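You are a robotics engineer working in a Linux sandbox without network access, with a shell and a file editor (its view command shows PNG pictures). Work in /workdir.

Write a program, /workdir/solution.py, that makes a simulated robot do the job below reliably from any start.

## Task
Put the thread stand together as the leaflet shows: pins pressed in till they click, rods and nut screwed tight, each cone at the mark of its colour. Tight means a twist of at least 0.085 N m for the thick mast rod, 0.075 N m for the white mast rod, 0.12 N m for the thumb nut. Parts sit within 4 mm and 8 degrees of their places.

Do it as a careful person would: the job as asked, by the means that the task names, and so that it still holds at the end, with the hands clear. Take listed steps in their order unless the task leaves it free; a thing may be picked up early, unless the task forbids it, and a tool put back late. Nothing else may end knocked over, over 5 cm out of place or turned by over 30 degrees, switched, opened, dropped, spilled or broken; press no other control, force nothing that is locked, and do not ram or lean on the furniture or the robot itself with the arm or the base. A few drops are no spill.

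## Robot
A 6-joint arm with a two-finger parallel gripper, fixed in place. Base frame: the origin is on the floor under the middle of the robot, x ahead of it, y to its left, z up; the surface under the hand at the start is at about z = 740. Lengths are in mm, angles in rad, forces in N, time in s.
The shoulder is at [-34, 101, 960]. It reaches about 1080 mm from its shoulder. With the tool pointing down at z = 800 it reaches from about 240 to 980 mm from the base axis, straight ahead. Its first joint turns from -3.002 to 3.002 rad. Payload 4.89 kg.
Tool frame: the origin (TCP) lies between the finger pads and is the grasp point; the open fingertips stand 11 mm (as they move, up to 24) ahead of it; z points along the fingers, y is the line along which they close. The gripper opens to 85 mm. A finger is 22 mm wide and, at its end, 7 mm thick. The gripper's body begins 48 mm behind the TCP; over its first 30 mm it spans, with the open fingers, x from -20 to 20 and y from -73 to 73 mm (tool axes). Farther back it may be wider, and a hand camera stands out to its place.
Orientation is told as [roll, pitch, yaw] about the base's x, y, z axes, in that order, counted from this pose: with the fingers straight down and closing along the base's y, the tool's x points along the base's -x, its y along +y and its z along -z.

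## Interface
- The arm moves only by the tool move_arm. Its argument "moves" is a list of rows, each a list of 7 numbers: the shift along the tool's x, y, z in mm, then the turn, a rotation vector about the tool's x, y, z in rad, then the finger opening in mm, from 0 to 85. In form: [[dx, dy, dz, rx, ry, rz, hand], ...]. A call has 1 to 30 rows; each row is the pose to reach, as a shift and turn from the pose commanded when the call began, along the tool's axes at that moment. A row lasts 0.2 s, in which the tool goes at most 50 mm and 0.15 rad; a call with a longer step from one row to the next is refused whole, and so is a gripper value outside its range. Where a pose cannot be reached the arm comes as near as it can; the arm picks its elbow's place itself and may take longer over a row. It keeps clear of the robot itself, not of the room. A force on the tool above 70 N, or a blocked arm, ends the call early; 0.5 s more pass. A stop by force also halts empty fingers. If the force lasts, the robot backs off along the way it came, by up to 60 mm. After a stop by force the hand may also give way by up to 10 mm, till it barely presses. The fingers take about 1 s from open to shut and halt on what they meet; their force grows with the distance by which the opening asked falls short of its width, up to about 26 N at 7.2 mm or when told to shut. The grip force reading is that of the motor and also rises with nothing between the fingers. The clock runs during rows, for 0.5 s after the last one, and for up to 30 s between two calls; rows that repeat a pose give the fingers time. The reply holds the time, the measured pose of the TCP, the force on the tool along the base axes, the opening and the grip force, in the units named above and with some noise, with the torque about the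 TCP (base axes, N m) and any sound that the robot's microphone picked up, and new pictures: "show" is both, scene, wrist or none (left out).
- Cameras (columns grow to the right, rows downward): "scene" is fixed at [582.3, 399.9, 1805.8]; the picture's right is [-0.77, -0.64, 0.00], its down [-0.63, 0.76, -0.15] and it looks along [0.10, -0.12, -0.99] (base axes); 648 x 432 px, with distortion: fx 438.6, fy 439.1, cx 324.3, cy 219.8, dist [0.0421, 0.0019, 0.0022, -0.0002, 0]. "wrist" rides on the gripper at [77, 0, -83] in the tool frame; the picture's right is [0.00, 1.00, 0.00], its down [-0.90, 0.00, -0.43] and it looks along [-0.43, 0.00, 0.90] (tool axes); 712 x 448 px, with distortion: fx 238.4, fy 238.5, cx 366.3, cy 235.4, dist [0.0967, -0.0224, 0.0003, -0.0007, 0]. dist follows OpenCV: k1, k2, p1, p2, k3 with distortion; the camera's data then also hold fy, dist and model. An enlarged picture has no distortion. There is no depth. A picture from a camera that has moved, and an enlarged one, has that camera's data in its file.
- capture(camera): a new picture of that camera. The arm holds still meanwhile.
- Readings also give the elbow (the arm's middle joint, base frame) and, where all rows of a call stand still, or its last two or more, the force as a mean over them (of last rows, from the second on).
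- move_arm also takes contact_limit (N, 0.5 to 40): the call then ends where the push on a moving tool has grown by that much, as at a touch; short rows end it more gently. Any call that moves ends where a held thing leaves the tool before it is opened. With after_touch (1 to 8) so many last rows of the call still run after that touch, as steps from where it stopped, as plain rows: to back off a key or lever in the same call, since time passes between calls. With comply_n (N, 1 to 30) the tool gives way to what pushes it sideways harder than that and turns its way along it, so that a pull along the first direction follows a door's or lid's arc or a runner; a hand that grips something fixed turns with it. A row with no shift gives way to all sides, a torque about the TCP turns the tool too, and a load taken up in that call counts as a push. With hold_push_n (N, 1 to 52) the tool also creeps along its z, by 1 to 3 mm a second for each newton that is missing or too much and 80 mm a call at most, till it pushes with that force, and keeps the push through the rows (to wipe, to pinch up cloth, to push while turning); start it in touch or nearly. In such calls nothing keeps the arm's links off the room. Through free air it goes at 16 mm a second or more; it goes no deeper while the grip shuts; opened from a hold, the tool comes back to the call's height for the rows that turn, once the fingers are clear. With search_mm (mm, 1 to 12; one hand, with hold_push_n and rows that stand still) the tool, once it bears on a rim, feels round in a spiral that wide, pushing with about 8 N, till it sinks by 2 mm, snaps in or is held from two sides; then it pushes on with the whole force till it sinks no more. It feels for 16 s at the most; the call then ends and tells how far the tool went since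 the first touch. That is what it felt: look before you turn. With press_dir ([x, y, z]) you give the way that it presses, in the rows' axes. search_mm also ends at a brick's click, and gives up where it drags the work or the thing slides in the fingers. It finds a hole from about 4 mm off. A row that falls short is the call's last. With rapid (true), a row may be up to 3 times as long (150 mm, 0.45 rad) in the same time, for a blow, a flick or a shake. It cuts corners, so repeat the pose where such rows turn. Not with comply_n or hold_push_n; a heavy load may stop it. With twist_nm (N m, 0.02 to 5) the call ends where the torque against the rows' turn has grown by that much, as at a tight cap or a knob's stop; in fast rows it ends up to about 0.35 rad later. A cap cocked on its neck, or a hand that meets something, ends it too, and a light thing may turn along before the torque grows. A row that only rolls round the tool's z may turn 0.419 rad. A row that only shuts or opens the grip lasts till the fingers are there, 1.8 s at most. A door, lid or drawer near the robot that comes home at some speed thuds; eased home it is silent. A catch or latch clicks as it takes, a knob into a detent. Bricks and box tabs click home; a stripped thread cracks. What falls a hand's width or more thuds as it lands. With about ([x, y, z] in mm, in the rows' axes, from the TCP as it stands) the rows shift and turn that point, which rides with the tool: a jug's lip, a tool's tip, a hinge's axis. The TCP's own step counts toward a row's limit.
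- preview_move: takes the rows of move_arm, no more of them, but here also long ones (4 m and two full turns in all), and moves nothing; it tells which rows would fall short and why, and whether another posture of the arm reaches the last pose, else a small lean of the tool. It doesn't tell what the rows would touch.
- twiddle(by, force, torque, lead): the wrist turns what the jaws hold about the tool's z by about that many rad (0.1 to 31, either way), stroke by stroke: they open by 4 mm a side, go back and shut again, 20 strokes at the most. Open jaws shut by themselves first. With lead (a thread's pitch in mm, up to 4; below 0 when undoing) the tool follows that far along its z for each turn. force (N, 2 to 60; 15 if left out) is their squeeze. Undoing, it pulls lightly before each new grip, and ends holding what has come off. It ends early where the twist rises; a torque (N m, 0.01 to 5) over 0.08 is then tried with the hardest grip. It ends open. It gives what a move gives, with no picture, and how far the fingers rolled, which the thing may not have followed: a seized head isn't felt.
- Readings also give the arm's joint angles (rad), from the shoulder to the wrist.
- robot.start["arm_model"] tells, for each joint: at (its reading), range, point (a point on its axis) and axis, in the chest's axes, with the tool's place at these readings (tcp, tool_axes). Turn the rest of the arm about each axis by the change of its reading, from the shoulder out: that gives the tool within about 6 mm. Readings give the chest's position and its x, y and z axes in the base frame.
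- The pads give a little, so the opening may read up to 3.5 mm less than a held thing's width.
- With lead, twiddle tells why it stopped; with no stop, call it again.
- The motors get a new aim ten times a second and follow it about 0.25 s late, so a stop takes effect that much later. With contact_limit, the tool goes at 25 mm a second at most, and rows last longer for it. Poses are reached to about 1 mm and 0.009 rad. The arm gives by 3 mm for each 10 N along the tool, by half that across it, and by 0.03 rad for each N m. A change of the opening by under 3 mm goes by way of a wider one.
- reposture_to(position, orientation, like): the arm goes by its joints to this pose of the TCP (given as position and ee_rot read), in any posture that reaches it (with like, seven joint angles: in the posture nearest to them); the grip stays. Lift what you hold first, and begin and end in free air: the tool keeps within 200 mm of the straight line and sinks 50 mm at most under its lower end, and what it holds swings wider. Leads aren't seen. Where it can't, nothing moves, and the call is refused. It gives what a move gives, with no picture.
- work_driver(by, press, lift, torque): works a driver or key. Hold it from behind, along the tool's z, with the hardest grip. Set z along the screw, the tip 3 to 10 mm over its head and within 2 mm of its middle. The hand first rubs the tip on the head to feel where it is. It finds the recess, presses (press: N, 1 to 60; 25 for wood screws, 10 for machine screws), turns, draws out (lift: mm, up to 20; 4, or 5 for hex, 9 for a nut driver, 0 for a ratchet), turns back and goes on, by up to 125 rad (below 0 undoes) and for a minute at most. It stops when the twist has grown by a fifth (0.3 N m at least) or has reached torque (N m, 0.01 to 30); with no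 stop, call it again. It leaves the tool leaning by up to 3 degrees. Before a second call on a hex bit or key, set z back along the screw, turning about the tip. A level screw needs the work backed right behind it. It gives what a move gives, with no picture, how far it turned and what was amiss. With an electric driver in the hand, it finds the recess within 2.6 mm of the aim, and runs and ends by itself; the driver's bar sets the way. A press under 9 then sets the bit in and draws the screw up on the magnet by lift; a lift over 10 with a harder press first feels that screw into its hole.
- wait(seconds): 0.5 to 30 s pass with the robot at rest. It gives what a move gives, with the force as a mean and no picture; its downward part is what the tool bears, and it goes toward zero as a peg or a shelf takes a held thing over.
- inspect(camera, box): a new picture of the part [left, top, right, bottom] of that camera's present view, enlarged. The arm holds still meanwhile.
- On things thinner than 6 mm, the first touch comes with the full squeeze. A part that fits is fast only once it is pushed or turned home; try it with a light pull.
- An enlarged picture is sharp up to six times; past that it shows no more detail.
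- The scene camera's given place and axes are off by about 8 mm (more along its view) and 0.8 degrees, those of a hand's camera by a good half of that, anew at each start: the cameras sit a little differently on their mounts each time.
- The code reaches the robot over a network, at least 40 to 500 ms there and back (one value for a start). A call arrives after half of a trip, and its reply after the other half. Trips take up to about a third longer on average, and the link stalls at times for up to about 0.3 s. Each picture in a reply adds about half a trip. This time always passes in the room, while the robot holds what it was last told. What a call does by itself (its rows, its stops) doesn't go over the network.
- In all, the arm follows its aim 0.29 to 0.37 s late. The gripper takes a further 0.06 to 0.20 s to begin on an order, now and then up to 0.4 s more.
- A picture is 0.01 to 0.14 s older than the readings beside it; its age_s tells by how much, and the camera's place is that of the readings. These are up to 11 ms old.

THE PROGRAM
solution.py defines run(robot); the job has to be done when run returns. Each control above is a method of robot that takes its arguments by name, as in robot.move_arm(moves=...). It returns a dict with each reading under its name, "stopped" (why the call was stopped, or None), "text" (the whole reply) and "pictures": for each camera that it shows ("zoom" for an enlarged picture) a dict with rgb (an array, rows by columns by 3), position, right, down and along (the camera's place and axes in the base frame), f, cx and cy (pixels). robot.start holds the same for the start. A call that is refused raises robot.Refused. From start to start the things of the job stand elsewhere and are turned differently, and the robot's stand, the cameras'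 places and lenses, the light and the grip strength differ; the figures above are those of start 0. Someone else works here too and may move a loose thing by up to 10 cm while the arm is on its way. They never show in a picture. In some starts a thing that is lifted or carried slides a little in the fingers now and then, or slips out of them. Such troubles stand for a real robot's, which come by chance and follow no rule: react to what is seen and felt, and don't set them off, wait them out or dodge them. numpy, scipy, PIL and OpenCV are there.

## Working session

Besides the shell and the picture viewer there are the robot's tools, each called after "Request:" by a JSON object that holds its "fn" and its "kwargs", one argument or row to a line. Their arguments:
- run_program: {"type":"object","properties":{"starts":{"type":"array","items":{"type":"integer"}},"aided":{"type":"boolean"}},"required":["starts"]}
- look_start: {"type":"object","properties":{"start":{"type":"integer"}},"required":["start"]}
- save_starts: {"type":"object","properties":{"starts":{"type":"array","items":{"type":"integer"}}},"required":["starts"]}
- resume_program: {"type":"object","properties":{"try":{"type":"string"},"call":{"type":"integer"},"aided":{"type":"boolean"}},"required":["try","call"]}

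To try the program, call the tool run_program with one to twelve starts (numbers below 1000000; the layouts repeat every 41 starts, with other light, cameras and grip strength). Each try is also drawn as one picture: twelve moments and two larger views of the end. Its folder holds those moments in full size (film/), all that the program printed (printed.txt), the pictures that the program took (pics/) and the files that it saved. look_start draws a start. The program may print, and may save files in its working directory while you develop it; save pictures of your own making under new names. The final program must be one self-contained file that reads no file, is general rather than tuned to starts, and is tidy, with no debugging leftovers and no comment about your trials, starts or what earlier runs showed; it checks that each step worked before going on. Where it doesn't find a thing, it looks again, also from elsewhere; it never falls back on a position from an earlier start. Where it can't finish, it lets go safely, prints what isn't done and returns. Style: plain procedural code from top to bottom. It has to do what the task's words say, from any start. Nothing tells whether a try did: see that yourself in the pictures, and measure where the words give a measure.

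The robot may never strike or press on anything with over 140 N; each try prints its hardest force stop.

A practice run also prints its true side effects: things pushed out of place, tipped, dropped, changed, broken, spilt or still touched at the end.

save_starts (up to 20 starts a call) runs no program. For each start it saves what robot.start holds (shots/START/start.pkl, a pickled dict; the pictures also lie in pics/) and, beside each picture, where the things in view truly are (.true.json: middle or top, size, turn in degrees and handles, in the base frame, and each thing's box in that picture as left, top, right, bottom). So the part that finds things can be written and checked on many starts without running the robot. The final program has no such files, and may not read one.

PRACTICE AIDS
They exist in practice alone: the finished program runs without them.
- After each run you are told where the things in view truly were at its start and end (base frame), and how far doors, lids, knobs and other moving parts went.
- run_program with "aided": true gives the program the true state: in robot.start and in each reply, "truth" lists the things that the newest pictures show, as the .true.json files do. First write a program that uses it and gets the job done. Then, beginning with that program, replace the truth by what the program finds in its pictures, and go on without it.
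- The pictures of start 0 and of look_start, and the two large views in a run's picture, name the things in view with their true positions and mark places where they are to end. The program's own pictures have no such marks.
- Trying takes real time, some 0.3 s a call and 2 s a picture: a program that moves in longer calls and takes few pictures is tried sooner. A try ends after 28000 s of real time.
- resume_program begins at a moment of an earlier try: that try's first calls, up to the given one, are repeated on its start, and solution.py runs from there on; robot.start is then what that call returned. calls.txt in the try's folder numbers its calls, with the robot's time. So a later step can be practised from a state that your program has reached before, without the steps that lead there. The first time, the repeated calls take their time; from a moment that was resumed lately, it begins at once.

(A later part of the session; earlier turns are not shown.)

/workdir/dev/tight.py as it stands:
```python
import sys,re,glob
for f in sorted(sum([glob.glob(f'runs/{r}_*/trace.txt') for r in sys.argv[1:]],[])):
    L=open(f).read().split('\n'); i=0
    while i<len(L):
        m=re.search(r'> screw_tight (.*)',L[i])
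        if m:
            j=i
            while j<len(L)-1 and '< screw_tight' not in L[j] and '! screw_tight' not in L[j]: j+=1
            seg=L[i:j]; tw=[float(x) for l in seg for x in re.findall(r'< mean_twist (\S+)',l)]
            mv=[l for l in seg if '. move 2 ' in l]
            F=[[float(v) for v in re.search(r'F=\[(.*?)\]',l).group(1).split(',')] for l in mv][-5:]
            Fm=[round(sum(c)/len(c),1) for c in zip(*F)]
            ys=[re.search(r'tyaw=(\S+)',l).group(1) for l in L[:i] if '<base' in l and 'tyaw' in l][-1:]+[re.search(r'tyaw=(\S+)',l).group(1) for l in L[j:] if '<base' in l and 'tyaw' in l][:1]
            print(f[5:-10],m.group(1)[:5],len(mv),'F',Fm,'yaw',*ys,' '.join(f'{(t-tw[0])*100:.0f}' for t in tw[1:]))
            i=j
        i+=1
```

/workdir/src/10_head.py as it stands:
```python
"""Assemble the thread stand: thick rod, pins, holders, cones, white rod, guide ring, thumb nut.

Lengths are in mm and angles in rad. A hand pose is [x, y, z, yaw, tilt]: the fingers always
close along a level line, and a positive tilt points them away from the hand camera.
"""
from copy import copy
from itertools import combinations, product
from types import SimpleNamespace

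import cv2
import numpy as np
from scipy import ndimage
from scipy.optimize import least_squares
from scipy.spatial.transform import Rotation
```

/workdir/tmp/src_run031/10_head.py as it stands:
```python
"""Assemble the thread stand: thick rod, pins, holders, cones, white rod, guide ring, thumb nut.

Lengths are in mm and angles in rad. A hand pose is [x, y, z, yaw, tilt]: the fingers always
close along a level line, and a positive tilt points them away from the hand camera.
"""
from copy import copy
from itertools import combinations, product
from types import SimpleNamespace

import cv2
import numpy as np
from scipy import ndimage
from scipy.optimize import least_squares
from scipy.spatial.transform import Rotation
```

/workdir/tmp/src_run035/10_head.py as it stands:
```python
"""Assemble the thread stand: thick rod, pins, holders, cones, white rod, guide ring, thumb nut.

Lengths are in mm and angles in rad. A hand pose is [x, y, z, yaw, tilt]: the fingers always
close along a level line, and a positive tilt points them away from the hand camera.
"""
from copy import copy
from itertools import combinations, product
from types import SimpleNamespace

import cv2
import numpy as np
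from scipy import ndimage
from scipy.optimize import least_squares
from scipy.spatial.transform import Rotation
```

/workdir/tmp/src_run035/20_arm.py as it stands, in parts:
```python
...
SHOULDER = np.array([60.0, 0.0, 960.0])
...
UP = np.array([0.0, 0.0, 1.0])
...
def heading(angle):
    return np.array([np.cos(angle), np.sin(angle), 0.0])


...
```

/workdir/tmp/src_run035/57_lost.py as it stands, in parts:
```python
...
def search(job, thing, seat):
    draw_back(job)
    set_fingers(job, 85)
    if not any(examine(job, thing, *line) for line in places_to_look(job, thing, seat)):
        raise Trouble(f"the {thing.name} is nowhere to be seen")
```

```bash
cd /workdir; rm -rf tmp/src_run035; cp -r src tmp/src_run035; cat runs/035_start334/trace.txt | cut -c1-420; cat runs/035_start334/calls.txt | cut -c1-400; python3 summ.py 035 | sed 's/the //g; s/NOTE //g; s/DROP.*{/{/' | cut -c1-220; python3 dev/tight.py 035 | cut -c1-200
```

```text
[0] > get_bearings
[1]   . move 20  t=3.2 p=[8.4, -447.2, 1057.5] F=[-0.8, -0.2, 0.6] Tz=0.01 w=85.3  ['out of reach, approached as far as the arm can: row 12 (row 12: joint 2, 6 at its end (1 is at the shoulder); ']
[1] ! get_bearings the arm stopped: out of reach
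[1] > get_bearings
[2]   . move 27  t=4.2 p=[8.4, -447.2, 1057.5] F=[0.1, 0.3, -0.3] Tz=0.01 w=85.3  ['out of reach, approached as far as the arm can: row 1 (row 1: joint 2, 6 at its end (1 is at the shoulder); sh']
[2] ! get_bearings the arm stopped: out of reach
[2] > get_bearings
[3]   . move 27  t=5.2 p=[8.3, -447.2, 1057.5] F=[-0.2, 0.0, 0.0] Tz=-0.01 w=85.3  ['out of reach, approached as far as the arm can: row 1 (row 1: joint 2, 6 at its end (1 is at the shoulder); sh']
[3] ! get_bearings the arm stopped: out of reach
[3] > travel [ 133.1 -423.7 1040. ]/-1.72/0.00
[3] ! travel the place is out of reach
[3] > travel [ 133.1 -423.7 1040. ]/-1.72/0.00
[3] ! travel the place is out of reach
[3] > travel [ 133.1 -423.7 1040. ]/-1.72/0.00
[3] ! travel the place is out of reach
1 3.2 s move_arm
2 4.2 s move_arm
3 5.2 s move_arm
== 035_start328
   353 blue cone: rimq0.36 13.8
   377 red cone: rimq0.0 15.6
== 035_start329
   336 blue cone: rimq0.29 14.6
== 035_start330
   510 blue cone: rimq0.38 14.7
   533 green cone: rimq0.34 15.4
   875 nut: -0.3 3.2c !1133 nut does not get tight
== 035_start331
   364 blue cone: rimq0.43 14.7
   409 green cone: rimq0.0 15.3
== 035_start332
   347 blue cone: rimq0.4 15.1
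   371 green cone: rimq0.3 15.2
   393 red cone: rimq0.31 14.9
== 035_start333
   259 pin: [p40 mv-0.1,25.5 lean0.1] -0.1 3.5c tips
   363 holder: rimq0.0 -0.1 13.8
   399 blue cone: rimq0.46 15.9
   421 green cone: rimq0.44 14.7
   612 ring: [p92 mv3.0,-0.0 lean0.8] -0.6 14.7
== 035_start334
   1 ! get_bearings arm stopped: out of reach
   2 ! get_bearings arm stopped: out of reach
   3 ! get_bearings arm stopped: out of reach
   3 ! travel place is out of reach
   3 ! travel place is out of reach
   3 ! travel place is out of reach
== 035_start335
   404 blue cone: rimq0.32 15.5
   427 green cone: rimq0.28 14.7
   615 ring: !622 ring is not where it was seen
   622 ring: search 4 spots found(lean0 ) 0.0 14.8
== 035_start336
   366 blue cone: rimq0.0 15.1
   389 red cone: rimq0.28 15.5
   410 green cone: rimq0.3 15.3
== 035_start337
   29 thick rod: -0.1 -11.9 !54 thick rod sticks
   54 thick rod: search 2 spots found(lean0 ) 0.1 2.2c
   393 blue cone: rimq0.37 14.5
   417 red cone: rimq0.0 14.2
   581 nut: -0.5 1.8cF -0.1 3.1c
== 035_start338
   356 blue cone: rimq0.43 14.8
   380 red cone: rimq0.26 15.4
== 035_start339
   346 red cone: rimq0.39 15.6
035_start328 thick 8 F [1.3, -0.3, 0.4] yaw 10 13 12 3 4 9 18 22
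035_start328 white 9 F [0.9, 0.2, 0.5] yaw 6 8 1 8 2 10 15 17 22
035_start328 nut 22 F [0.1, -1.4, 1.4] yaw 5 4 7 2 2 -3 7 9 9 12 11 12 11 14 16 17 15 16 20
035_start329 thick 4 F [-0.2, 1.1, 2.0] yaw 12 11 5 26
035_start329 white 5 F [-2.0, 0.8, 1.5] yaw 7 12 11 8 26
035_start329 nut 17 F [-0.4, 0.5, -0.5] yaw 5 6 8 8 10 12 11 12 13 14 15 16 16 19 18 18
035_start330 thick 33 F [-1.1, 1.0, 0.1] yaw 6 9 9 10 11 10 8 6 4 7 9 12 10 9 10 2 3 4 12 11 8 7 5 3 0 6 10 12 12 9 7
035_start330 white 32 F [-1.2, 0.2, -0.7] yaw 6 7 8 7 8 6 5 1 2 8 11 9 7 5 5 2 9 11 10 8 6 3 3 2 7 10 8 8 6
035_start330 nut 35 F [0.1, 0.3, -0.7] yaw 2 2 3 8 8 8 10 13 12 12 12 11 11 10 10 7 2 3 -1 10 14 13 12 12 14 12 13
035_start330 nut 37 F [-0.0, -0.3, 0.6] yaw 12 16 13 13 13 13 11 10 12 5 4 -1 10 16 17 15 15 14 13 14 13 12 10 7 2 13 17
035_start331 thick 10 F [0.4, -0.2, -0.2] yaw 13 13 10 10 6 3 6 15 16 18
035_start331 white 16 F [-0.8, 1.1, -0.1] yaw 6 2 9 7 14 13 9 9 9 4 2 3 6 13 12 12
035_start331 nut 18 F [0.2, 0.2, -0.3] yaw 4 4 6 9 8 12 11 11 14 14 14 13 16 17 17 18 16
035_start332 thick 7 F [1.3, 1.0, -0.3] yaw 6 4 6 8 5 16 21
035_start332 white 8 F [-0.5, 0.0, -0.2] yaw 4 4 3 8 7 14 15 19
035_start332 nut 27 F [-0.1, 0.1, -0.0] yaw 5 1 4 6 8 9 10 10 11 12 14 15 15 17 17 19 15 16 15 16
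035_start333 thick 15 F [-1.3, 0.7, -0.4] yaw 9 7 10 16 17 17 14 11 10 10 6 7 19
035_start333 white 11 F [-2.0, 0.6, 0.7] yaw 18 15 17 12 10 9 8 4 4 9 15
035_start333 nut 32 F [0.2, 1.5, 0.6] yaw 4 8 8 10 11 12 9 12 17 15 16 15 15 14 16 15 14 15 14 13 13 8 2 15 17 18
035_start335 thick 15 F [-0.9, -0.4, 0.2] yaw 6 6 9 10 16 17 17 14 12 10 9 6 3 5 14
035_start335 white 14 F [0.2, -0.2, 0.2] yaw 6 8 12 11 13 10 6 4 5 11 13
035_start335 nut 36 F [0.1, -0.6, 0.2] yaw 6 8 9 11 11 11 10 14 14 16 15 15 14 14 13 14 12 12 10 12 14
035_start336 thick 11 F [-0.3, -0.0, 0.1] yaw 11 10 12 15 9 9 11 16 15 20
035_start336 white 8 F [-1.1, 0.6, -0.3] yaw 8 6 8 12 17 16 15 15
035_start336 nut 35 F [-0.0, -0.0, 0.1] yaw 8 9 9 10 12 11 12 14 15 15 12 13 14 14 14 14 14 12 10 7 4 -1 12 13 16 18 17 17 15 15 17
035_start337 thick 6 F [-1.0, 0.8, 0.6] yaw 12 11 12 13 12 27
035_start337 white 4 F [-0.1, 1.5, 1.6] yaw 11 13 9 22
035_start337 nut 20 F [0.2, 0.5, -0.5] yaw 4 2 4 8 8 10 11 12 11 13 13 14 16 16 17 18 17
035_start338 thick 9 F [-1.0, 0.9, -0.3] yaw 10 9 11 5 4 8 14 7 19
035_start338 white 11 F [-1.9, 0.7, 0.2] yaw 7 5 4 0 0 11 8 16 17 14 14
035_start338 nut 23 F [-0.3, 0.7, -0.2] yaw 2 6 8 8 10 11 11 10 15 12 15 17 16 15 18 20
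035_start339 thick 5 F [-1.5, 0.4, -0.7] yaw 9 9 37
035_start339 white 5 F [-0.2, -1.0, 0.3] yaw 9 9 11 7 19
035_start339 nut 22 F [-1.8, 0.5, -0.6] yaw 3 -1 2 6 8 9 9 10 12 12 15 13 15 16 16 17 18 15 21
```

View /workdir/runs/035_start334/film.png

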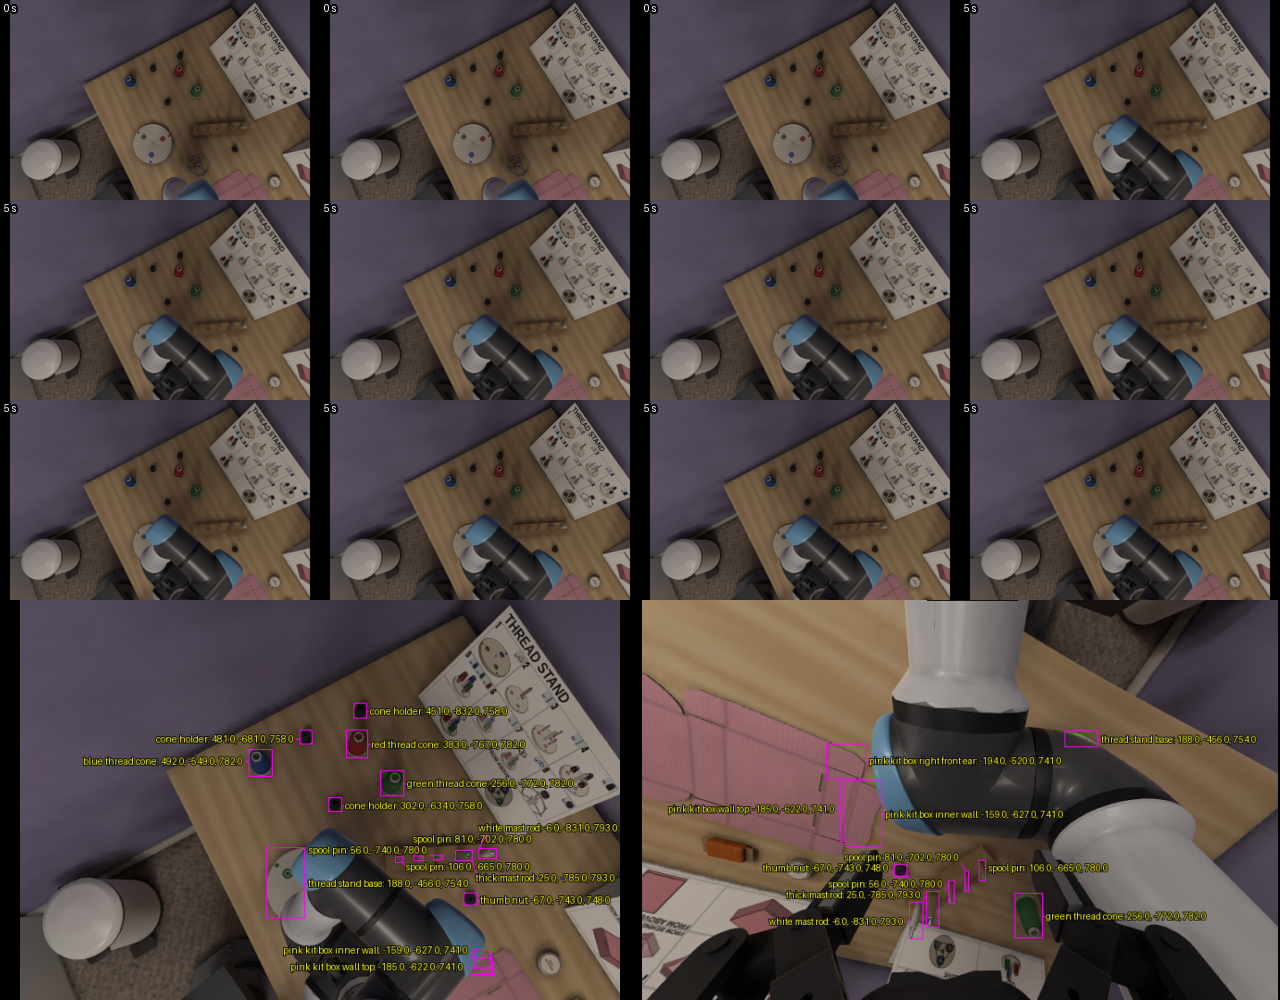

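Request:
{"fn": "save_starts", "kwargs": {
  "starts": [334,375,416,457,498,539,580,621,662,703]
}}

```text
shots/334: start.pkl, pics/000_scene.true.json, pics/000_wrist.true.json
shots/375: start.pkl, pics/000_scene.true.json, pics/000_wrist.true.json
shots/416: start.pkl, pics/000_scene.true.json, pics/000_wrist.true.json
shots/457: start.pkl, pics/000_scene.true.json, pics/000_wrist.true.json
shots/498: start.pkl, pics/000_scene.true.json, pics/000_wrist.true.json
shots/539: start.pkl, pics/000_scene.true.json, pics/000_wrist.true.json
shots/580: start.pkl, pics/000_scene.true.json, pics/000_wrist.true.json
shots/621: start.pkl, pics/000_scene.true.json, pics/000_wrist.true.json
shots/662: start.pkl, pics/000_scene.true.json, pics/000_wrist.true.json
shots/703: start.pkl, pics/000_scene.true.json, pics/000_wrist.true.json
```

```bash
cd /workdir && python3 - <<'E'
import pickle,glob,numpy as np
np.set_printoptions(precision=2,suppress=True,linewidth=200)
rows=[]
for f in glob.glob('shots/*/start.pkl'):
    n=int(f.split('/')[1]); s=pickle.load(open(f,'rb')); rows.append((n%41,n,s))
for l,n,s in sorted(rows,key=lambda r:r[:2]):
    print(l,n,np.array(s['position']).round(),np.array(s['ee_rot']),np.array(s['joint angles']),np.array(s['elbow']).round())
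s=pickle.load(open('shots/334/start.pkl','rb')); print(s['arm_model']); print(s['text'])
E
```

```text
0 0 [ 389.  490. 1010.] [0. 0. 0.] [0.75 0.24 0.   1.64 1.88 1.57 0.75] [ 129.   75. 1374.]
1 1 [ 558.  -64. 1078.] [0. 0. 0.] [-0.4  -0.01  0.    1.74  1.74  1.57 -0.4 ] [  59.    8. 1387.]
2 2 [ 168.  488. 1060.] [0. 0. 0.] [ 1.08 -0.    0.    1.79  1.78  1.57  1.08] [  54.    1. 1383.]
2 43 [  12.  575. 1055.] [0. 0. 0.] [1.42 0.18 0.   1.59 1.78 1.57 1.42] [  67.   79. 1376.]
2 84 [  47.  534. 1074.] [0. 0. 0.] [1.34 0.07 0.   1.67 1.74 1.57 1.34] [  59.   32. 1384.]
2 125 [314. 422. 982.] [0. 0. 0.] [0.75 0.04 0.   1.95 1.99 1.57 0.75] [  65.   17. 1385.]
2 166 [ 408.  176. 1070.] [ 0. -0.  0.] [ 0.12 -0.29  0.    2.    1.71  1.57  0.12] [ -58.   -9. 1365.]
3 3 [ 172.  504. 1021.] [0. 0. 0.] [1.09 0.06 0.   1.82 1.89 1.57 1.09] [  65.   26. 1386.]
4 4 [ 553.   90. 1040.] [0. 0. 0.] [-0.09  0.01  0.    1.83  1.84  1.57 -0.09] [  63.    7. 1386.]
5 5 [ 467.  319. 1047.] [0. 0. 0.] [0.4  0.04 0.   1.77 1.81 1.57 0.4 ] [  77.   14. 1384.]
6 6 [ 215. -428.  992.] [0. 0. 0.] [-1.52 -0.06  0.    2.03  1.97  1.57 -1.52] [  66.   30. 1385.]
6 47 [-134. -764. 1033.] [0. 0. 0.] [-1.99  0.73  0.    0.84  1.57  1.57 -1.99] [ -48. -262. 1277.]
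6 88 [ 458. -235. 1036.] [0. 0. 0.] [-0.83 -0.08  0.    1.93  1.84  1.57 -0.83] [  40.   30. 1384.]
6 129 [ 196. -506. 1036.] [0. 0. 0.] [-1.57  0.07  0.    1.78  1.84  1.57 -1.57] [  67.  -27. 1384.]
6 170 [ 178. -427. 1071.] [0. 0. 0.] [-1.61 -0.15  0.    1.89  1.74  1.57 -1.61] [  69.   65. 1378.]
6 211 [  72. -458. 1001.] [0. 0. 0.] [-1.84 -0.07  0.    2.    1.94  1.57 -1.84] [  74.   26. 1384.]
6 252 [ 308. -396. 1080.] [0. 0. 0.] [-1.3  -0.09  0.    1.82  1.73  1.57 -1.3 ] [  56.   41. 1383.]
6 334 [-118. -370. 1090.] [0. 0. 0.] [ 1.45 -1.61  0.    1.44 -0.16  1.57  1.45] [   4. -421.  946.]
6 375 [-164. -352. 1090.] [0. 0. 0.] [ 1.33 -1.6   0.    1.42 -0.18  1.57  1.33] [ -50. -412.  946.]
6 416 [ 115. -464. 1038.] [0. 0. 0.] [-1.74 -0.07  0.    1.91  1.84  1.57 -1.74] [  76.   30. 1384.]
6 457 [  60. -627. 1012.] [0. 0. 0.] [-1.79  0.33  0.    1.52  1.85  1.57 -1.79] [  39. -135. 1362.]
6 498 [ 344. -371. 1036.] [-0.  0.  0.] [-1.21 -0.07  0.    1.92  1.84  1.57 -1.21] [  56.   31. 1385.]
6 539 [ -36. -559. 1016.] [0. 0. 0.] [-1.98  0.18  0.    1.7   1.88  1.57 -1.98] [  37.  -74. 1379.]
6 580 [-116. -370. 1090.] [0. 0. 0.] [ 1.46 -1.61  0.    1.45 -0.16  1.57  1.46] [   7. -421.  945.]
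6 621 [-187. -753.  960.] [-0.  0.  0.] [-2.06  0.76  0.    0.97  1.74  1.57 -2.06] [ -72. -263. 1268.]
6 662 [ 364. -306.  987.] [0. 0. 0.] [-1.1  -0.12  0.    2.09  1.97  1.57 -1.1 ] [  43.   49. 1384.]
6 703 [ 360. -350. 1018.] [0. 0. 0.] [-1.16 -0.07  0.    1.97  1.89  1.57 -1.16] [  54.   34. 1382.]
7 7 [214. 447. 986.] [0. 0. 0.] [ 0.95 -0.01  0.    2.    1.98  1.57  0.95] [  49.    1. 1384.]
8 8 [ 560.  -10. 1031.] [0. 0. 0.] [-0.29  0.02  0.    1.84  1.86  1.57 -0.29] [  68.    6. 1385.]
8 49 [ 421. -156. 1084.] [0. 0. 0.] [-0.75 -0.28  0.    1.96  1.68  1.57 -0.75] [ -21.   85. 1368.]
8 90 [ 391. -210. 1060.] [0. 0. 0.] [-0.91 -0.28  0.    2.02  1.74  1.57 -0.91] [  -4.   97. 1367.]
8 131 [ 377. -353. 1019.] [0. 0. 0.] [-1.13 -0.04  0.    1.93  1.89  1.57 -1.13] [  58.   17. 1386.]
8 172 [ 405. -252. 1066.] [0. 0. 0.] [-0.95 -0.19  0.    1.94  1.75  1.57 -0.95] [  18.   66. 1378.]
9 9 [ 590.  -12. 1025.] [0. 0. 0.] [-0.28  0.09  0.    1.78  1.87  1.57 -0.28] [  99.   -3. 1383.]
10 10 [ 559.  -38. 1038.] [0. 0. 0.] [-0.35  0.01  0.    1.83  1.84  1.57 -0.35] [  68.    6. 1388.]
11 11 [ 448.  251. 1017.] [0. 0. 0.] [ 0.28 -0.07  0.    1.96  1.89  1.57  0.28] [  29.   -4. 1383.]
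12 12 [ 356.  518. 1007.] [0. 0. 0.] [0.83 0.26 0.   1.63 1.89 1.57 0.83] [ 132.   83. 1372.]
13 13 [ 298.  314. 1028.] [0. 0. 0.] [ 0.57 -0.26  0.    2.09  1.83  1.57  0.57] [ -33.  -52. 1371.]
14 14 [ 542.  141. 1027.] [0. 0. 0.] [0.01 0.02 0.   1.85 1.87 1.57 0.01] [  69.    9. 1383.]
15 15 [ 547. -239. 1072.] [-0.  0.  0.] [-0.71  0.09  0.    1.66  1.75  1.57 -0.71] [  96.  -18. 1381.]
15 56 [ 243.  534. 1023.] [0. 0. 0.] [1.   0.17 0.   1.69 1.86 1.57 1.  ] [  93.   65. 1378.]
15 97 [ 559.   42. 1029.] [0. 0. 0.] [-0.19  0.02  0.    1.85  1.87  1.57 -0.19] [  68.    7. 1387.]
15 138 [ 388.  242. 1008.] [0. 0. 0.] [ 0.3  -0.2   0.    2.1   1.9   1.57  0.3 ] [ -27.  -20. 1376.]
16 16 [ 294.  324. 1083.] [0. 0. 0.] [ 0.6  -0.27  0.    1.96  1.69  1.57  0.6 ] [ -39.  -61. 1372.]
17 17 [ 560.  -18. 1057.] [0. 0. 0.] [-0.31  0.    0.    1.79  1.79  1.57 -0.31] [  62.    7. 1386.]
18 18 [ 503.  404. 1023.] [0. 0. 0.] [0.52 0.26 0.   1.59 1.84 1.57 0.52] [ 148.   60. 1370.]
19 19 [ 73. 614. 996.] [0. 0. 0.] [1.33 0.31 0.   1.59 1.9  1.57 1.33] [  83.  126. 1366.]
19 60 [ 381.  444. 1040.] [0. 0. 0.] [0.7  0.12 0.   1.71 1.83 1.57 0.7 ] [  95.   41. 1382.]
19 101 [ 198.  473. 1029.] [0. 0. 0.] [ 1.01 -0.    0.    1.87  1.87  1.57  1.01] [  54.    4. 1385.]
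19 142 [ 496.  358. 1038.] [0. 0. 0.] [0.45 0.16 0.   1.66 1.83 1.57 0.45] [ 114.   36. 1380.]
20 20 [ 209.  606. 1031.] [0. 0. 0.] [1.11 0.31 0.   1.5  1.81 1.57 1.11] [ 112.  118. 1362.]
21 21 [ 215. -411. 1048.] [0. 0. 0.] [-1.52 -0.15  0.    1.95  1.8   1.57 -1.52] [  64.   62. 1380.]
22 22 [ 395.  189. 1025.] [0. 0. 0.] [ 0.16 -0.28  0.    2.11  1.83  1.57  0.16] [ -57.  -11. 1370.]
23 23 [ 461.  225. 1011.] [0. 0. 0.] [ 0.22 -0.07  0.    1.98  1.91  1.57  0.21] [  30.   -1. 1385.]
24 24 [ 458.  305. 1025.] [0. 0. 0.] [0.38 0.02 0.   1.85 1.87 1.57 0.38] [  65.   10. 1385.]
25 25 [ 458.  343. 1087.] [0. 0. 0.] [0.45 0.05 0.   1.66 1.71 1.57 0.45] [  76.   16. 1386.]
26 26 [ 346.  442. 1080.] [0. 0. 0.] [0.74 0.05 0.   1.68 1.73 1.57 0.74] [  73.   22. 1384.]
27 27 [ 147.  533. 1048.] [0. 0. 0.] [1.16 0.1  0.   1.71 1.81 1.57 1.16] [  73.   43. 1387.]
28 28 [ 245.  519. 1058.] [0. 0. 0.] [0.98 0.12 0.   1.66 1.78 1.57 0.98] [  82.   46. 1384.]
29 29 [ 138.  575. 1002.] [0. 0. 0.] [1.2  0.23 0.   1.68 1.91 1.57 1.2 ] [  91.   91. 1376.]
30 30 [ 274.  474. 1046.] [0. 0. 0.] [0.89 0.05 0.   1.77 1.82 1.57 0.89] [  71.   20. 1387.]
31 31 [  83.  544. 1040.] [0. 0. 0.] [1.28 0.11 0.   1.71 1.83 1.57 1.28] [  69.   50. 1382.]
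{'at': [1.45299, -1.60588, 0.0, 1.44391, -0.16197, 1.5708, 1.45264], 'range': [[-2.96706, 2.96706], [-1.65806, 1.95477], [0.0, 0.0], [0.03491, 2.86234], [-1.15192, 4.76475], [-2.96706, 2.96706], [-3.05433, 3.05433]], 'point': [[60.0, 0.0, 0.0], [-77.0, 16.2, 0.0], [-77.0, 16.2, 0.0], [3.2, -421.0, -14.9], [-4.3, -483.7, 372.0], [-130.4, -468.8, 372.0], [-118.6, -369.5, 272.0]], 'axis': [[0.0, 0.0, 1.0], [-0.9931, 0.1175, 0.0], [0.0, 0.0, 0.0], [-0.9931, 0.1175, 0.0], [0.9931, -0.1175, 0.0], [-0.1175, -0.9931, 0.0], [0.0, 0.0, -1.0]], 'slides': [False, False, False, False, False, False, False], 'tcp': [-118.6, -369.5, 129.9], 'tool_axes': [[-1.0, -0.0004, 0.0], [-0.0004, 1.0, 0.0], [0.0, 0.0, -1.0]]}
time_s: 0.0
position: [-118.4, -369.6, 1089.9]
ee_rot: [0.0, 0.0, 0.0]
wrist_force: [0.4, 0.4, 0.0]
ft_torque: [0.02, 0.01, 0.02]
gripper_width: 85.3
grasp_force: 0.0
joint angles: [1.454, -1.606, 0.0, 1.443, -0.162, 1.571, 1.452]
elbow: [3.6, -420.8, 945.5]
chest position: [0.1, -0.0, 959.9]
chest axes: [[1.0, 0.0004, 0.0], [-0.0004, 1.0, 0.0], [0.0, 0.0, 1.0]]
```

```bash
cd /workdir && cat src/10_head.py src/20_arm.py > solution.py && cat >> solution.py <<'E'

def fk(s,q2,q4):
    out=425*np.sin(q2)+392*np.sin(q2+q4)+100; rise=425*np.cos(q2)+392*np.cos(q2+q4)-242
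    return SHOULDER+out*heading(s)+134*heading(s+np.pi/2)+rise*UP
def run(robot):
    np.set_printoptions(precision=2,suppress=True)
    q=robot.start['joint angles']; print(q,robot.start['position'])
    def to(s,q2,q4,yaw):
        try:
            r=robot.reposture_to(position=fk(s,q2,q4).tolist(),orientation=[0,0,yaw],like=[s,q2,0,q4,q2+q4,1.571,s-yaw])
            print('ok',s,q2,q4,r['time_s'],r['position'],r['joint angles'],r['elbow'],r['stopped'],r['text'].split('\n')[-1][:200]); robot.capture(camera='scene'); return True
        except robot.Refused as e: print('refused',s,q2,q4,e); return False
    if to(-1.3,-0.1,1.9,-1.3): return
    s=q[0]
    for q2,q4 in ((-1.2,1.35),(-0.8,1.25),(-0.4,1.15),(0,1.1)): to(s,q2,q4,0)
    for a in np.linspace(s,-1.3,5)[1:]: to(a,0,1.1,a-s)
E
```

```text
(no output)
```

Request:
{"fn": "run_program", "kwargs": {
  "starts": [334],
  "aided": true
}}

```text
start 334: the program ran to its end; ended at 14 s after 14 calls; force stops 0; side effects: none; picture: runs/037_start334/film.png
truly, at the start (base frame, mm): thread stand base middle [188.0, -456.0, 754.0], turned 46.0 degrees; cone holder middle [481.0, -681.0, 758.0], turned 165.0 degrees; red thread cone middle [383.0, -767.0, 782.0], turned -87.0 degrees; cone holder middle [451.0, -832.0, 758.0], turned -41.0 degrees; green thread cone middle [256.0, -772.0, 782.0], turned 144.0 degrees; cone holder middle [302.0, -634.0, 758.0], turned -29.0 degrees; blue thread cone middle [492.0, -549.0, 782.0], turned 126.0 degrees; thread guide ring middle [-22.0, -562.0, 746.0], turned -50.0 degrees; spool pin middle [106.0, -665.0, 780.0], turned 146.0 degrees; spool pin middle [81.0, -702.0, 780.0], turned 146.0 degrees; spool pin middle [56.0, -740.0, 780.0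], turned 146.0 degrees; thick mast rod middle [25.0, -785.0, 793.0], turned 146.0 degrees; white mast rod middle [-6.0, -831.0, 793.0], turned 146.0 degrees; thumb nut middle [-67.0, -743.0, 748.0], turned -113.0 degrees; pink kit box right front ear middle [-194.0, -520.0, 741.0], turned to -0.0 degrees (shut 90.0, open 0.0); pink kit box right side middle [-295.0, -504.0, 741.0], turned to -0.0 degrees (shut 90.0, open 0.0)
truly, at the end (base frame, mm): thread stand base middle [188.0, -456.0, 754.0], turned 46.0 degrees; cone holder middle [481.0, -681.0, 758.0], turned 165.0 degrees; red thread cone middle [383.0, -767.0, 782.0], turned -87.0 degrees; cone holder middle [451.0, -832.0, 758.0], turned -41.0 degrees; green thread cone middle [256.0, -772.0, 782.0], turned 144.0 degrees; cone holder middle [302.0, -634.0, 758.0], turned -29.0 degrees; blue thread cone middle [492.0, -549.0, 782.0], turned 126.0 degrees; thread guide ring middle [-22.0, -562.0, 746.0], turned -50.0 degrees; spool pin middle [106.0, -665.0, 780.0], turned 146.0 degrees; spool pin middle [81.0, -702.0, 780.0], turned 146.0 degrees; spool pin middle [56.0, -740.0, 780.0], turned 146.0 degrees; thick mast rod middle [25.0, -785.0, 793.0], turned 146.0 degrees; white mast rod middle [-6.0, -831.0, 793.0], turned 146.0 degrees; thumb nut middle [-67.0, -743.0, 748.0], turned -113.0 degrees
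truly, parts that move: pink kit box right front ear turns from 90 (shut) to 0 (open) degrees: -0 at the start, -0 to -0 on the way, -0 at the end; pink kit box right side turns from 90 (shut) to 0 (open) degrees: -0 at the start, -0 to -0 on the way, -0 at the end
[1.454, -1.606, 0.0, 1.443, -0.162, 1.571, 1.452] [-118.4, -369.6, 1089.9]
refused -1.3 -0.1 1.9 it found no way there; nothing moved
refused 1.454 -1.2 1.35 it found no way there; nothing moved
refused 1.454 -0.8 1.25 it found no way there; nothing moved
refused 1.454 -0.4 1.15 it found no way there; nothing moved
ok 1.454 0 1.1 4.4 [-20.5, 462.2, 1320.4] [1.454, -0.002, 0.0, 1.103, 1.105, 1.571, 1.454] [53.6, -2.0, 1385.6] None chest axes: [[1.0, 0.0001, 0.0], [-0.0001, 1.0, 0.0], [0.0, 0.0, 1.0]]
ok 0.7655 0 1.1 7.2 [291.3, 408.4, 1320.8] [0.768, 0.003, 0.0, 1.096, 1.096, 1.574, 1.454] [55.0, 7.0, 1384.4] None chest axes: [[1.0, 0.0, 0.0], [0.0, 1.0, 0.0], [0.0, 0.0, 1.0]]
ok 0.07699999999999996 0 1.1 9.3 [497.4, 168.0, 1320.7] [0.073, 0.0, 0.0, 1.101, 1.098, 1.562, 1.449] [59.1, 7.1, 1383.6] None chest axes: [[1.0, -0.0002, 0.0], [0.0002, 1.0, 0.0], [0.0, 0.0, 1.0]]
ok -0.6115000000000002 0 1.1 12.1 [505.1, -148.0, 1320.6] [-0.613, 0.0, 0.0, 1.101, 1.101, 1.567, 1.452] [61.1, 4.2, 1385.4] None chest axes: [[1.0, 0.0, 0.0], [0.0, 1.0, 0.0], [0.0, 0.0, 1.0]]
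ok -1.3 0 1.1 14.0 [308.8, -396.7, 1321.4] [-1.3, 0.002, 0.0, 1.096, 1.094, 1.571, 1.456] [68.1, 1.6, 1384.8] None chest axes: [[1.0, -0.0002, 0.0], [0.0002, 1.0, 0.0], [0.0, 0.0, 1.0]]
```

View /workdir/runs/037_start334/film.png

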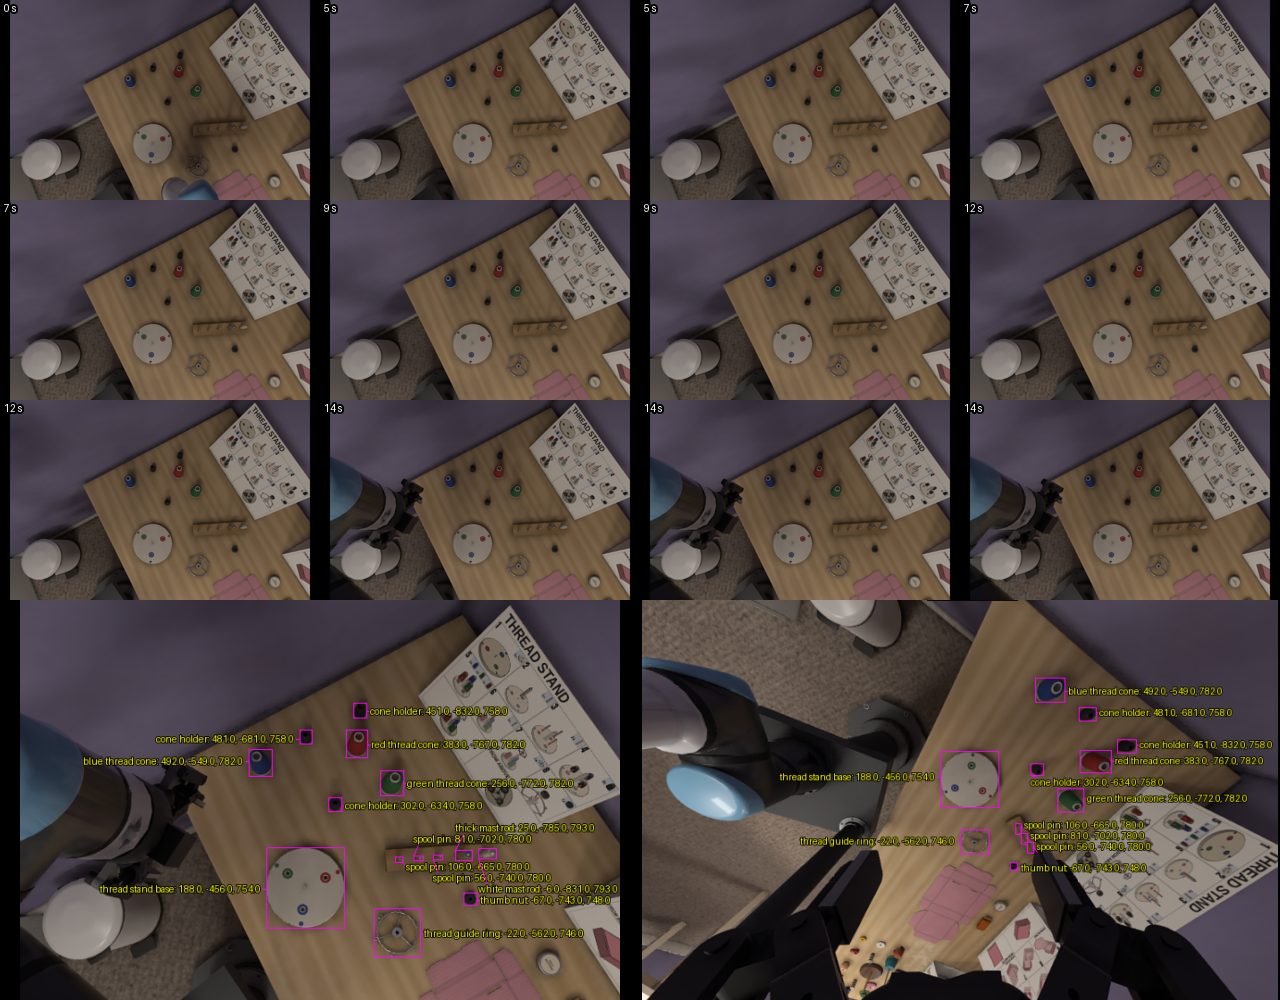

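```bash
cd /workdir && ls runs/036* 2>/dev/null | head; python3 - <<'E'
import cv2,numpy as np
ims=[cv2.imread(f'shots/{n}/pics/000_{c}.png') for n in (334,375) for c in ('scene','wrist')]
ims=[cv2.resize(i,(712,448)) for i in ims]
cv2.imwrite('tmp/a.png',np.clip((np.vstack([np.hstack(ims[:2]),np.hstack(ims[2:])])/255.)**0.7*290,0,255).astype(np.uint8))
E
```

```text
(no output)
```

View /workdir/tmp/a.png

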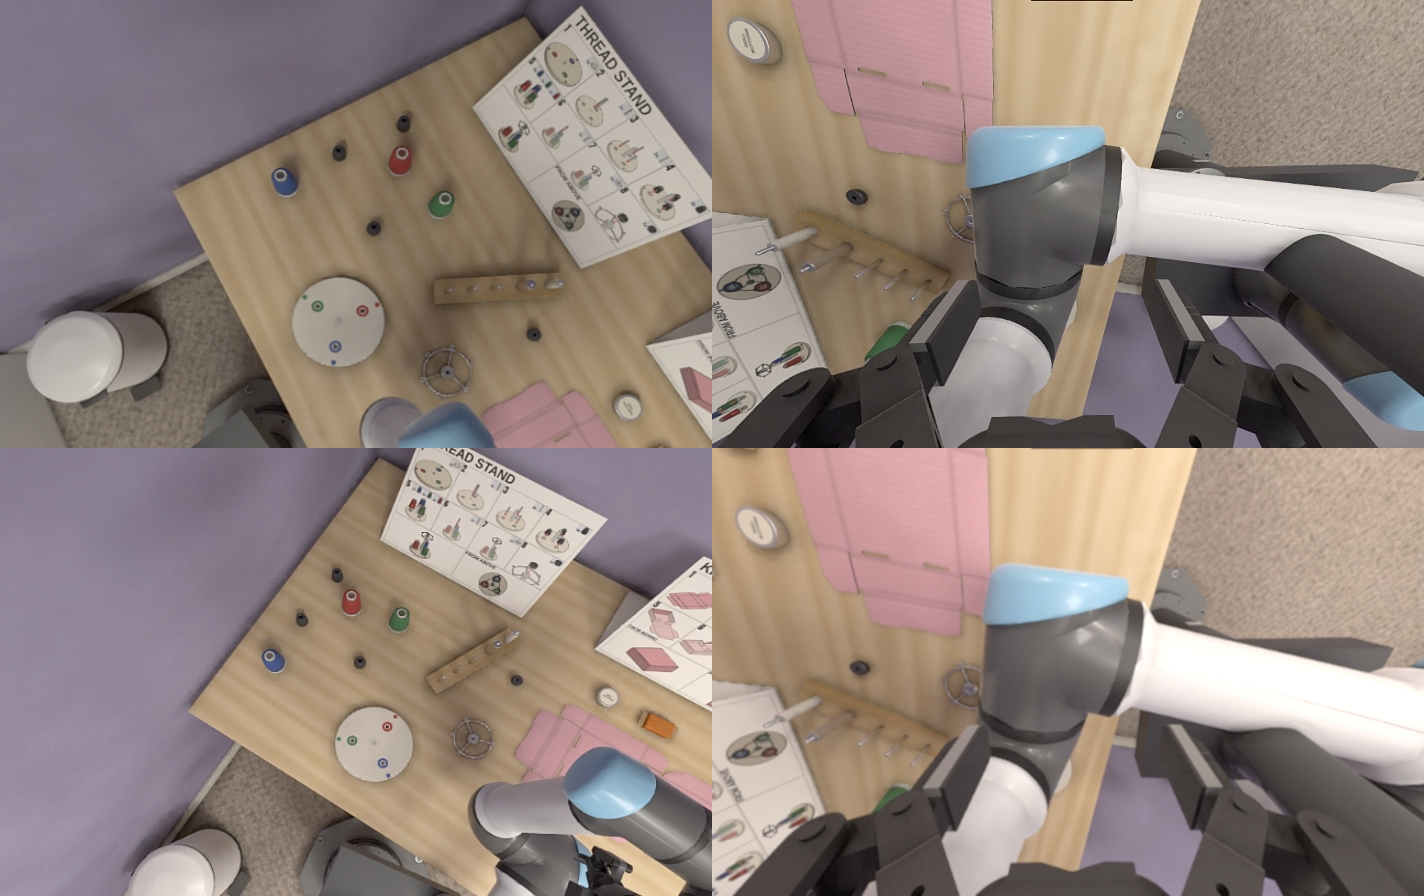

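```bash
cd /workdir && python3 - <<'E'
import json,glob,numpy as np,re
B={}
for f in glob.glob('shots/*/pics/000_scene.true.json'):
    n=int(f.split('/')[1]); t=json.load(open(f)); t=t if isinstance(t,list) else t.get('things',t)
    for x in t:
        if 'base' in x['name']: B[n%41]=x['centre']
print({k:(int(np.degrees(np.arctan2(v[1],v[0]-60)))) for k,v in sorted(B.items())})
E
grep -h "confirm pic.*<base" runs/031_*/trace.txt | awk '{print $6,$7}' | sed 's/\[//' | awk '{printf "%d\n", atan2($2,$1-60)*57.3}' | uniq | tr '\n' ' '; ls -d runs/031_*
```

```text
{0: 21, 1: 25, 2: 67, 3: 28, 4: 30, 5: 23, 6: -74, 7: 24, 8: -24, 9: 28, 10: 32, 11: 62, 12: 68, 13: 28, 14: 15, 15: 24, 16: 57, 17: 29, 18: 30, 19: 71, 20: 68, 21: -29, 22: 23, 23: 36, 24: 63, 25: 21, 26: 23, 27: 33, 28: 34, 29: 44, 30: 69, 31: 68}
180 95 100 180 94 95 180 94 runs/031_start32
runs/031_start33
runs/031_start34
runs/031_start35
runs/031_start36
runs/031_start37
runs/031_start38
runs/031_start39
runs/031_start40
runs/031_start68
runs/031_start69
runs/031_start99
```

Request:
{"fn": "save_starts", "kwargs": {
  "starts": [744,785,826,867,908,949,990,1031,1072,1113,1154,1195,759,800,841,882,923,964,1005,1046]
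}}

```text
shots/744: start.pkl, pics/000_scene.true.json, pics/000_wrist.true.json
shots/785: start.pkl, pics/000_scene.true.json, pics/000_wrist.true.json
shots/826: start.pkl, pics/000_scene.true.json, pics/000_wrist.true.json
shots/867: start.pkl, pics/000_scene.true.json, pics/000_wrist.true.json
shots/908: start.pkl, pics/000_scene.true.json, pics/000_wrist.true.json
shots/949: start.pkl, pics/000_scene.true.json, pics/000_wrist.true.json
shots/990: start.pkl, pics/000_scene.true.json, pics/000_wrist.true.json
shots/1031: start.pkl, pics/000_scene.true.json, pics/000_wrist.true.json
shots/1072: start.pkl, pics/000_scene.true.json, pics/000_wrist.true.json
shots/1113: start.pkl, pics/000_scene.true.json, pics/000_wrist.true.json
shots/1154: start.pkl, pics/000_scene.true.json, pics/000_wrist.true.json
shots/1195: start.pkl, pics/000_scene.true.json, pics/000_wrist.true.json
shots/759: start.pkl, pics/000_scene.true.json, pics/000_wrist.true.json
shots/800: start.pkl, pics/000_scene.true.json, pics/000_wrist.true.json
shots/841: start.pkl, pics/000_scene.true.json, pics/000_wrist.true.json
shots/882: start.pkl, pics/000_scene.true.json, pics/000_wrist.true.json
shots/923: start.pkl, pics/000_scene.true.json, pics/000_wrist.true.json
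shots/964: start.pkl, pics/000_scene.true.json, pics/000_wrist.true.json
shots/1005: start.pkl, pics/000_scene.true.json, pics/000_wrist.true.json
shots/1046: start.pkl, pics/000_scene.true.json, pics/000_wrist.true.json
```

```bash
cd /workdir && python3 - <<'E'
import pickle,glob,numpy as np,re,os
np.set_printoptions(precision=2,suppress=True,linewidth=200)
for n in [744, 785, 826, 867, 908, 949, 990, 1031, 1072, 1113, 1154, 1195, 759, 800, 841, 882, 923, 964, 1005, 1046]:
    s=pickle.load(open(f'shots/{n}/start.pkl','rb')); print(n%41,n,np.array(s['position']).round(),np.array(s['joint angles']))
for r in sorted(glob.glob('runs/031_*')):
    m=re.search(r'<base done \[(.*?)\]',open(r+'/trace.txt').read()); v=[float(x) for x in m[1].split()]; print(r[-2:],int(np.degrees(np.arctan2(v[1],v[0]-60))),end='; ')
E
```

```text
6 744 [ -14. -560. 1013.] [-1.94  0.18  0.    1.71  1.89  1.57 -1.94]
6 785 [-123. -368. 1090.] [ 1.44 -1.61  0.    1.44 -0.16  1.57  1.44]
6 826 [ -22. -645.  998.] [-1.91  0.39  0.    1.48  1.87  1.57 -1.91]
6 867 [ 466. -387. 1065.] [-1.    0.14  0.    1.62  1.76  1.57 -1.  ]
6 908 [  24. -452. 1020.] [-1.95 -0.09  0.    1.98  1.89  1.57 -1.95]
6 949 [-162. -352. 1090.] [ 1.33 -1.6   0.    1.42 -0.18  1.57  1.33]
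6 990 [-134. -364. 1090.] [ 1.41 -1.6   0.    1.44 -0.17  1.57  1.41]
6 1031 [-119. -369. 1090.] [ 1.45 -1.61  0.    1.44 -0.16  1.57  1.45]
6 1072 [ 575. -259. 1085.] [-0.7   0.17  0.    1.53  1.7   1.57 -0.7 ]
6 1113 [  -4. -564. 1032.] [-1.92  0.17  0.    1.67  1.84  1.57 -1.92]
6 1154 [ 344. -261. 1054.] [-1.1  -0.3   0.    2.05  1.75  1.57 -1.1 ]
6 1195 [ -73. -772.  981.] [-1.92  0.73  0.    0.98  1.71  1.57 -1.92]
21 759 [ 446. -137. 1004.] [-0.67 -0.2   0.    2.1   1.91  1.57 -0.67]
21 800 [ 417. -392. 1014.] [-1.09  0.1   0.    1.8   1.9   1.57 -1.09]
21 841 [ 470. -275. 1063.] [-0.87 -0.02  0.    1.8   1.78  1.57 -0.87]
21 882 [ 332. -360.  981.] [-1.23 -0.06  0.    2.06  2.    1.57 -1.23]
21 923 [ 236. -425.  996.] [-1.47 -0.05  0.    2.01  1.95  1.57 -1.47]
21 964 [448. -83. 982.] [-0.56 -0.21  0.    2.18  1.97  1.57 -0.56]
21 1005 [ 249. -454. 1058.] [-1.45 -0.02  0.    1.81  1.79  1.57 -1.45]
21 1046 [ 382. -471. 1081.] [-1.21  0.16  0.    1.56  1.71  1.57 -1.21]
32 -25; 33 25; 34 68; 35 -17; 36 22; 37 31; 38 25; 39 25; 40 -40; 68 33; 69 34; 99 29; 
```

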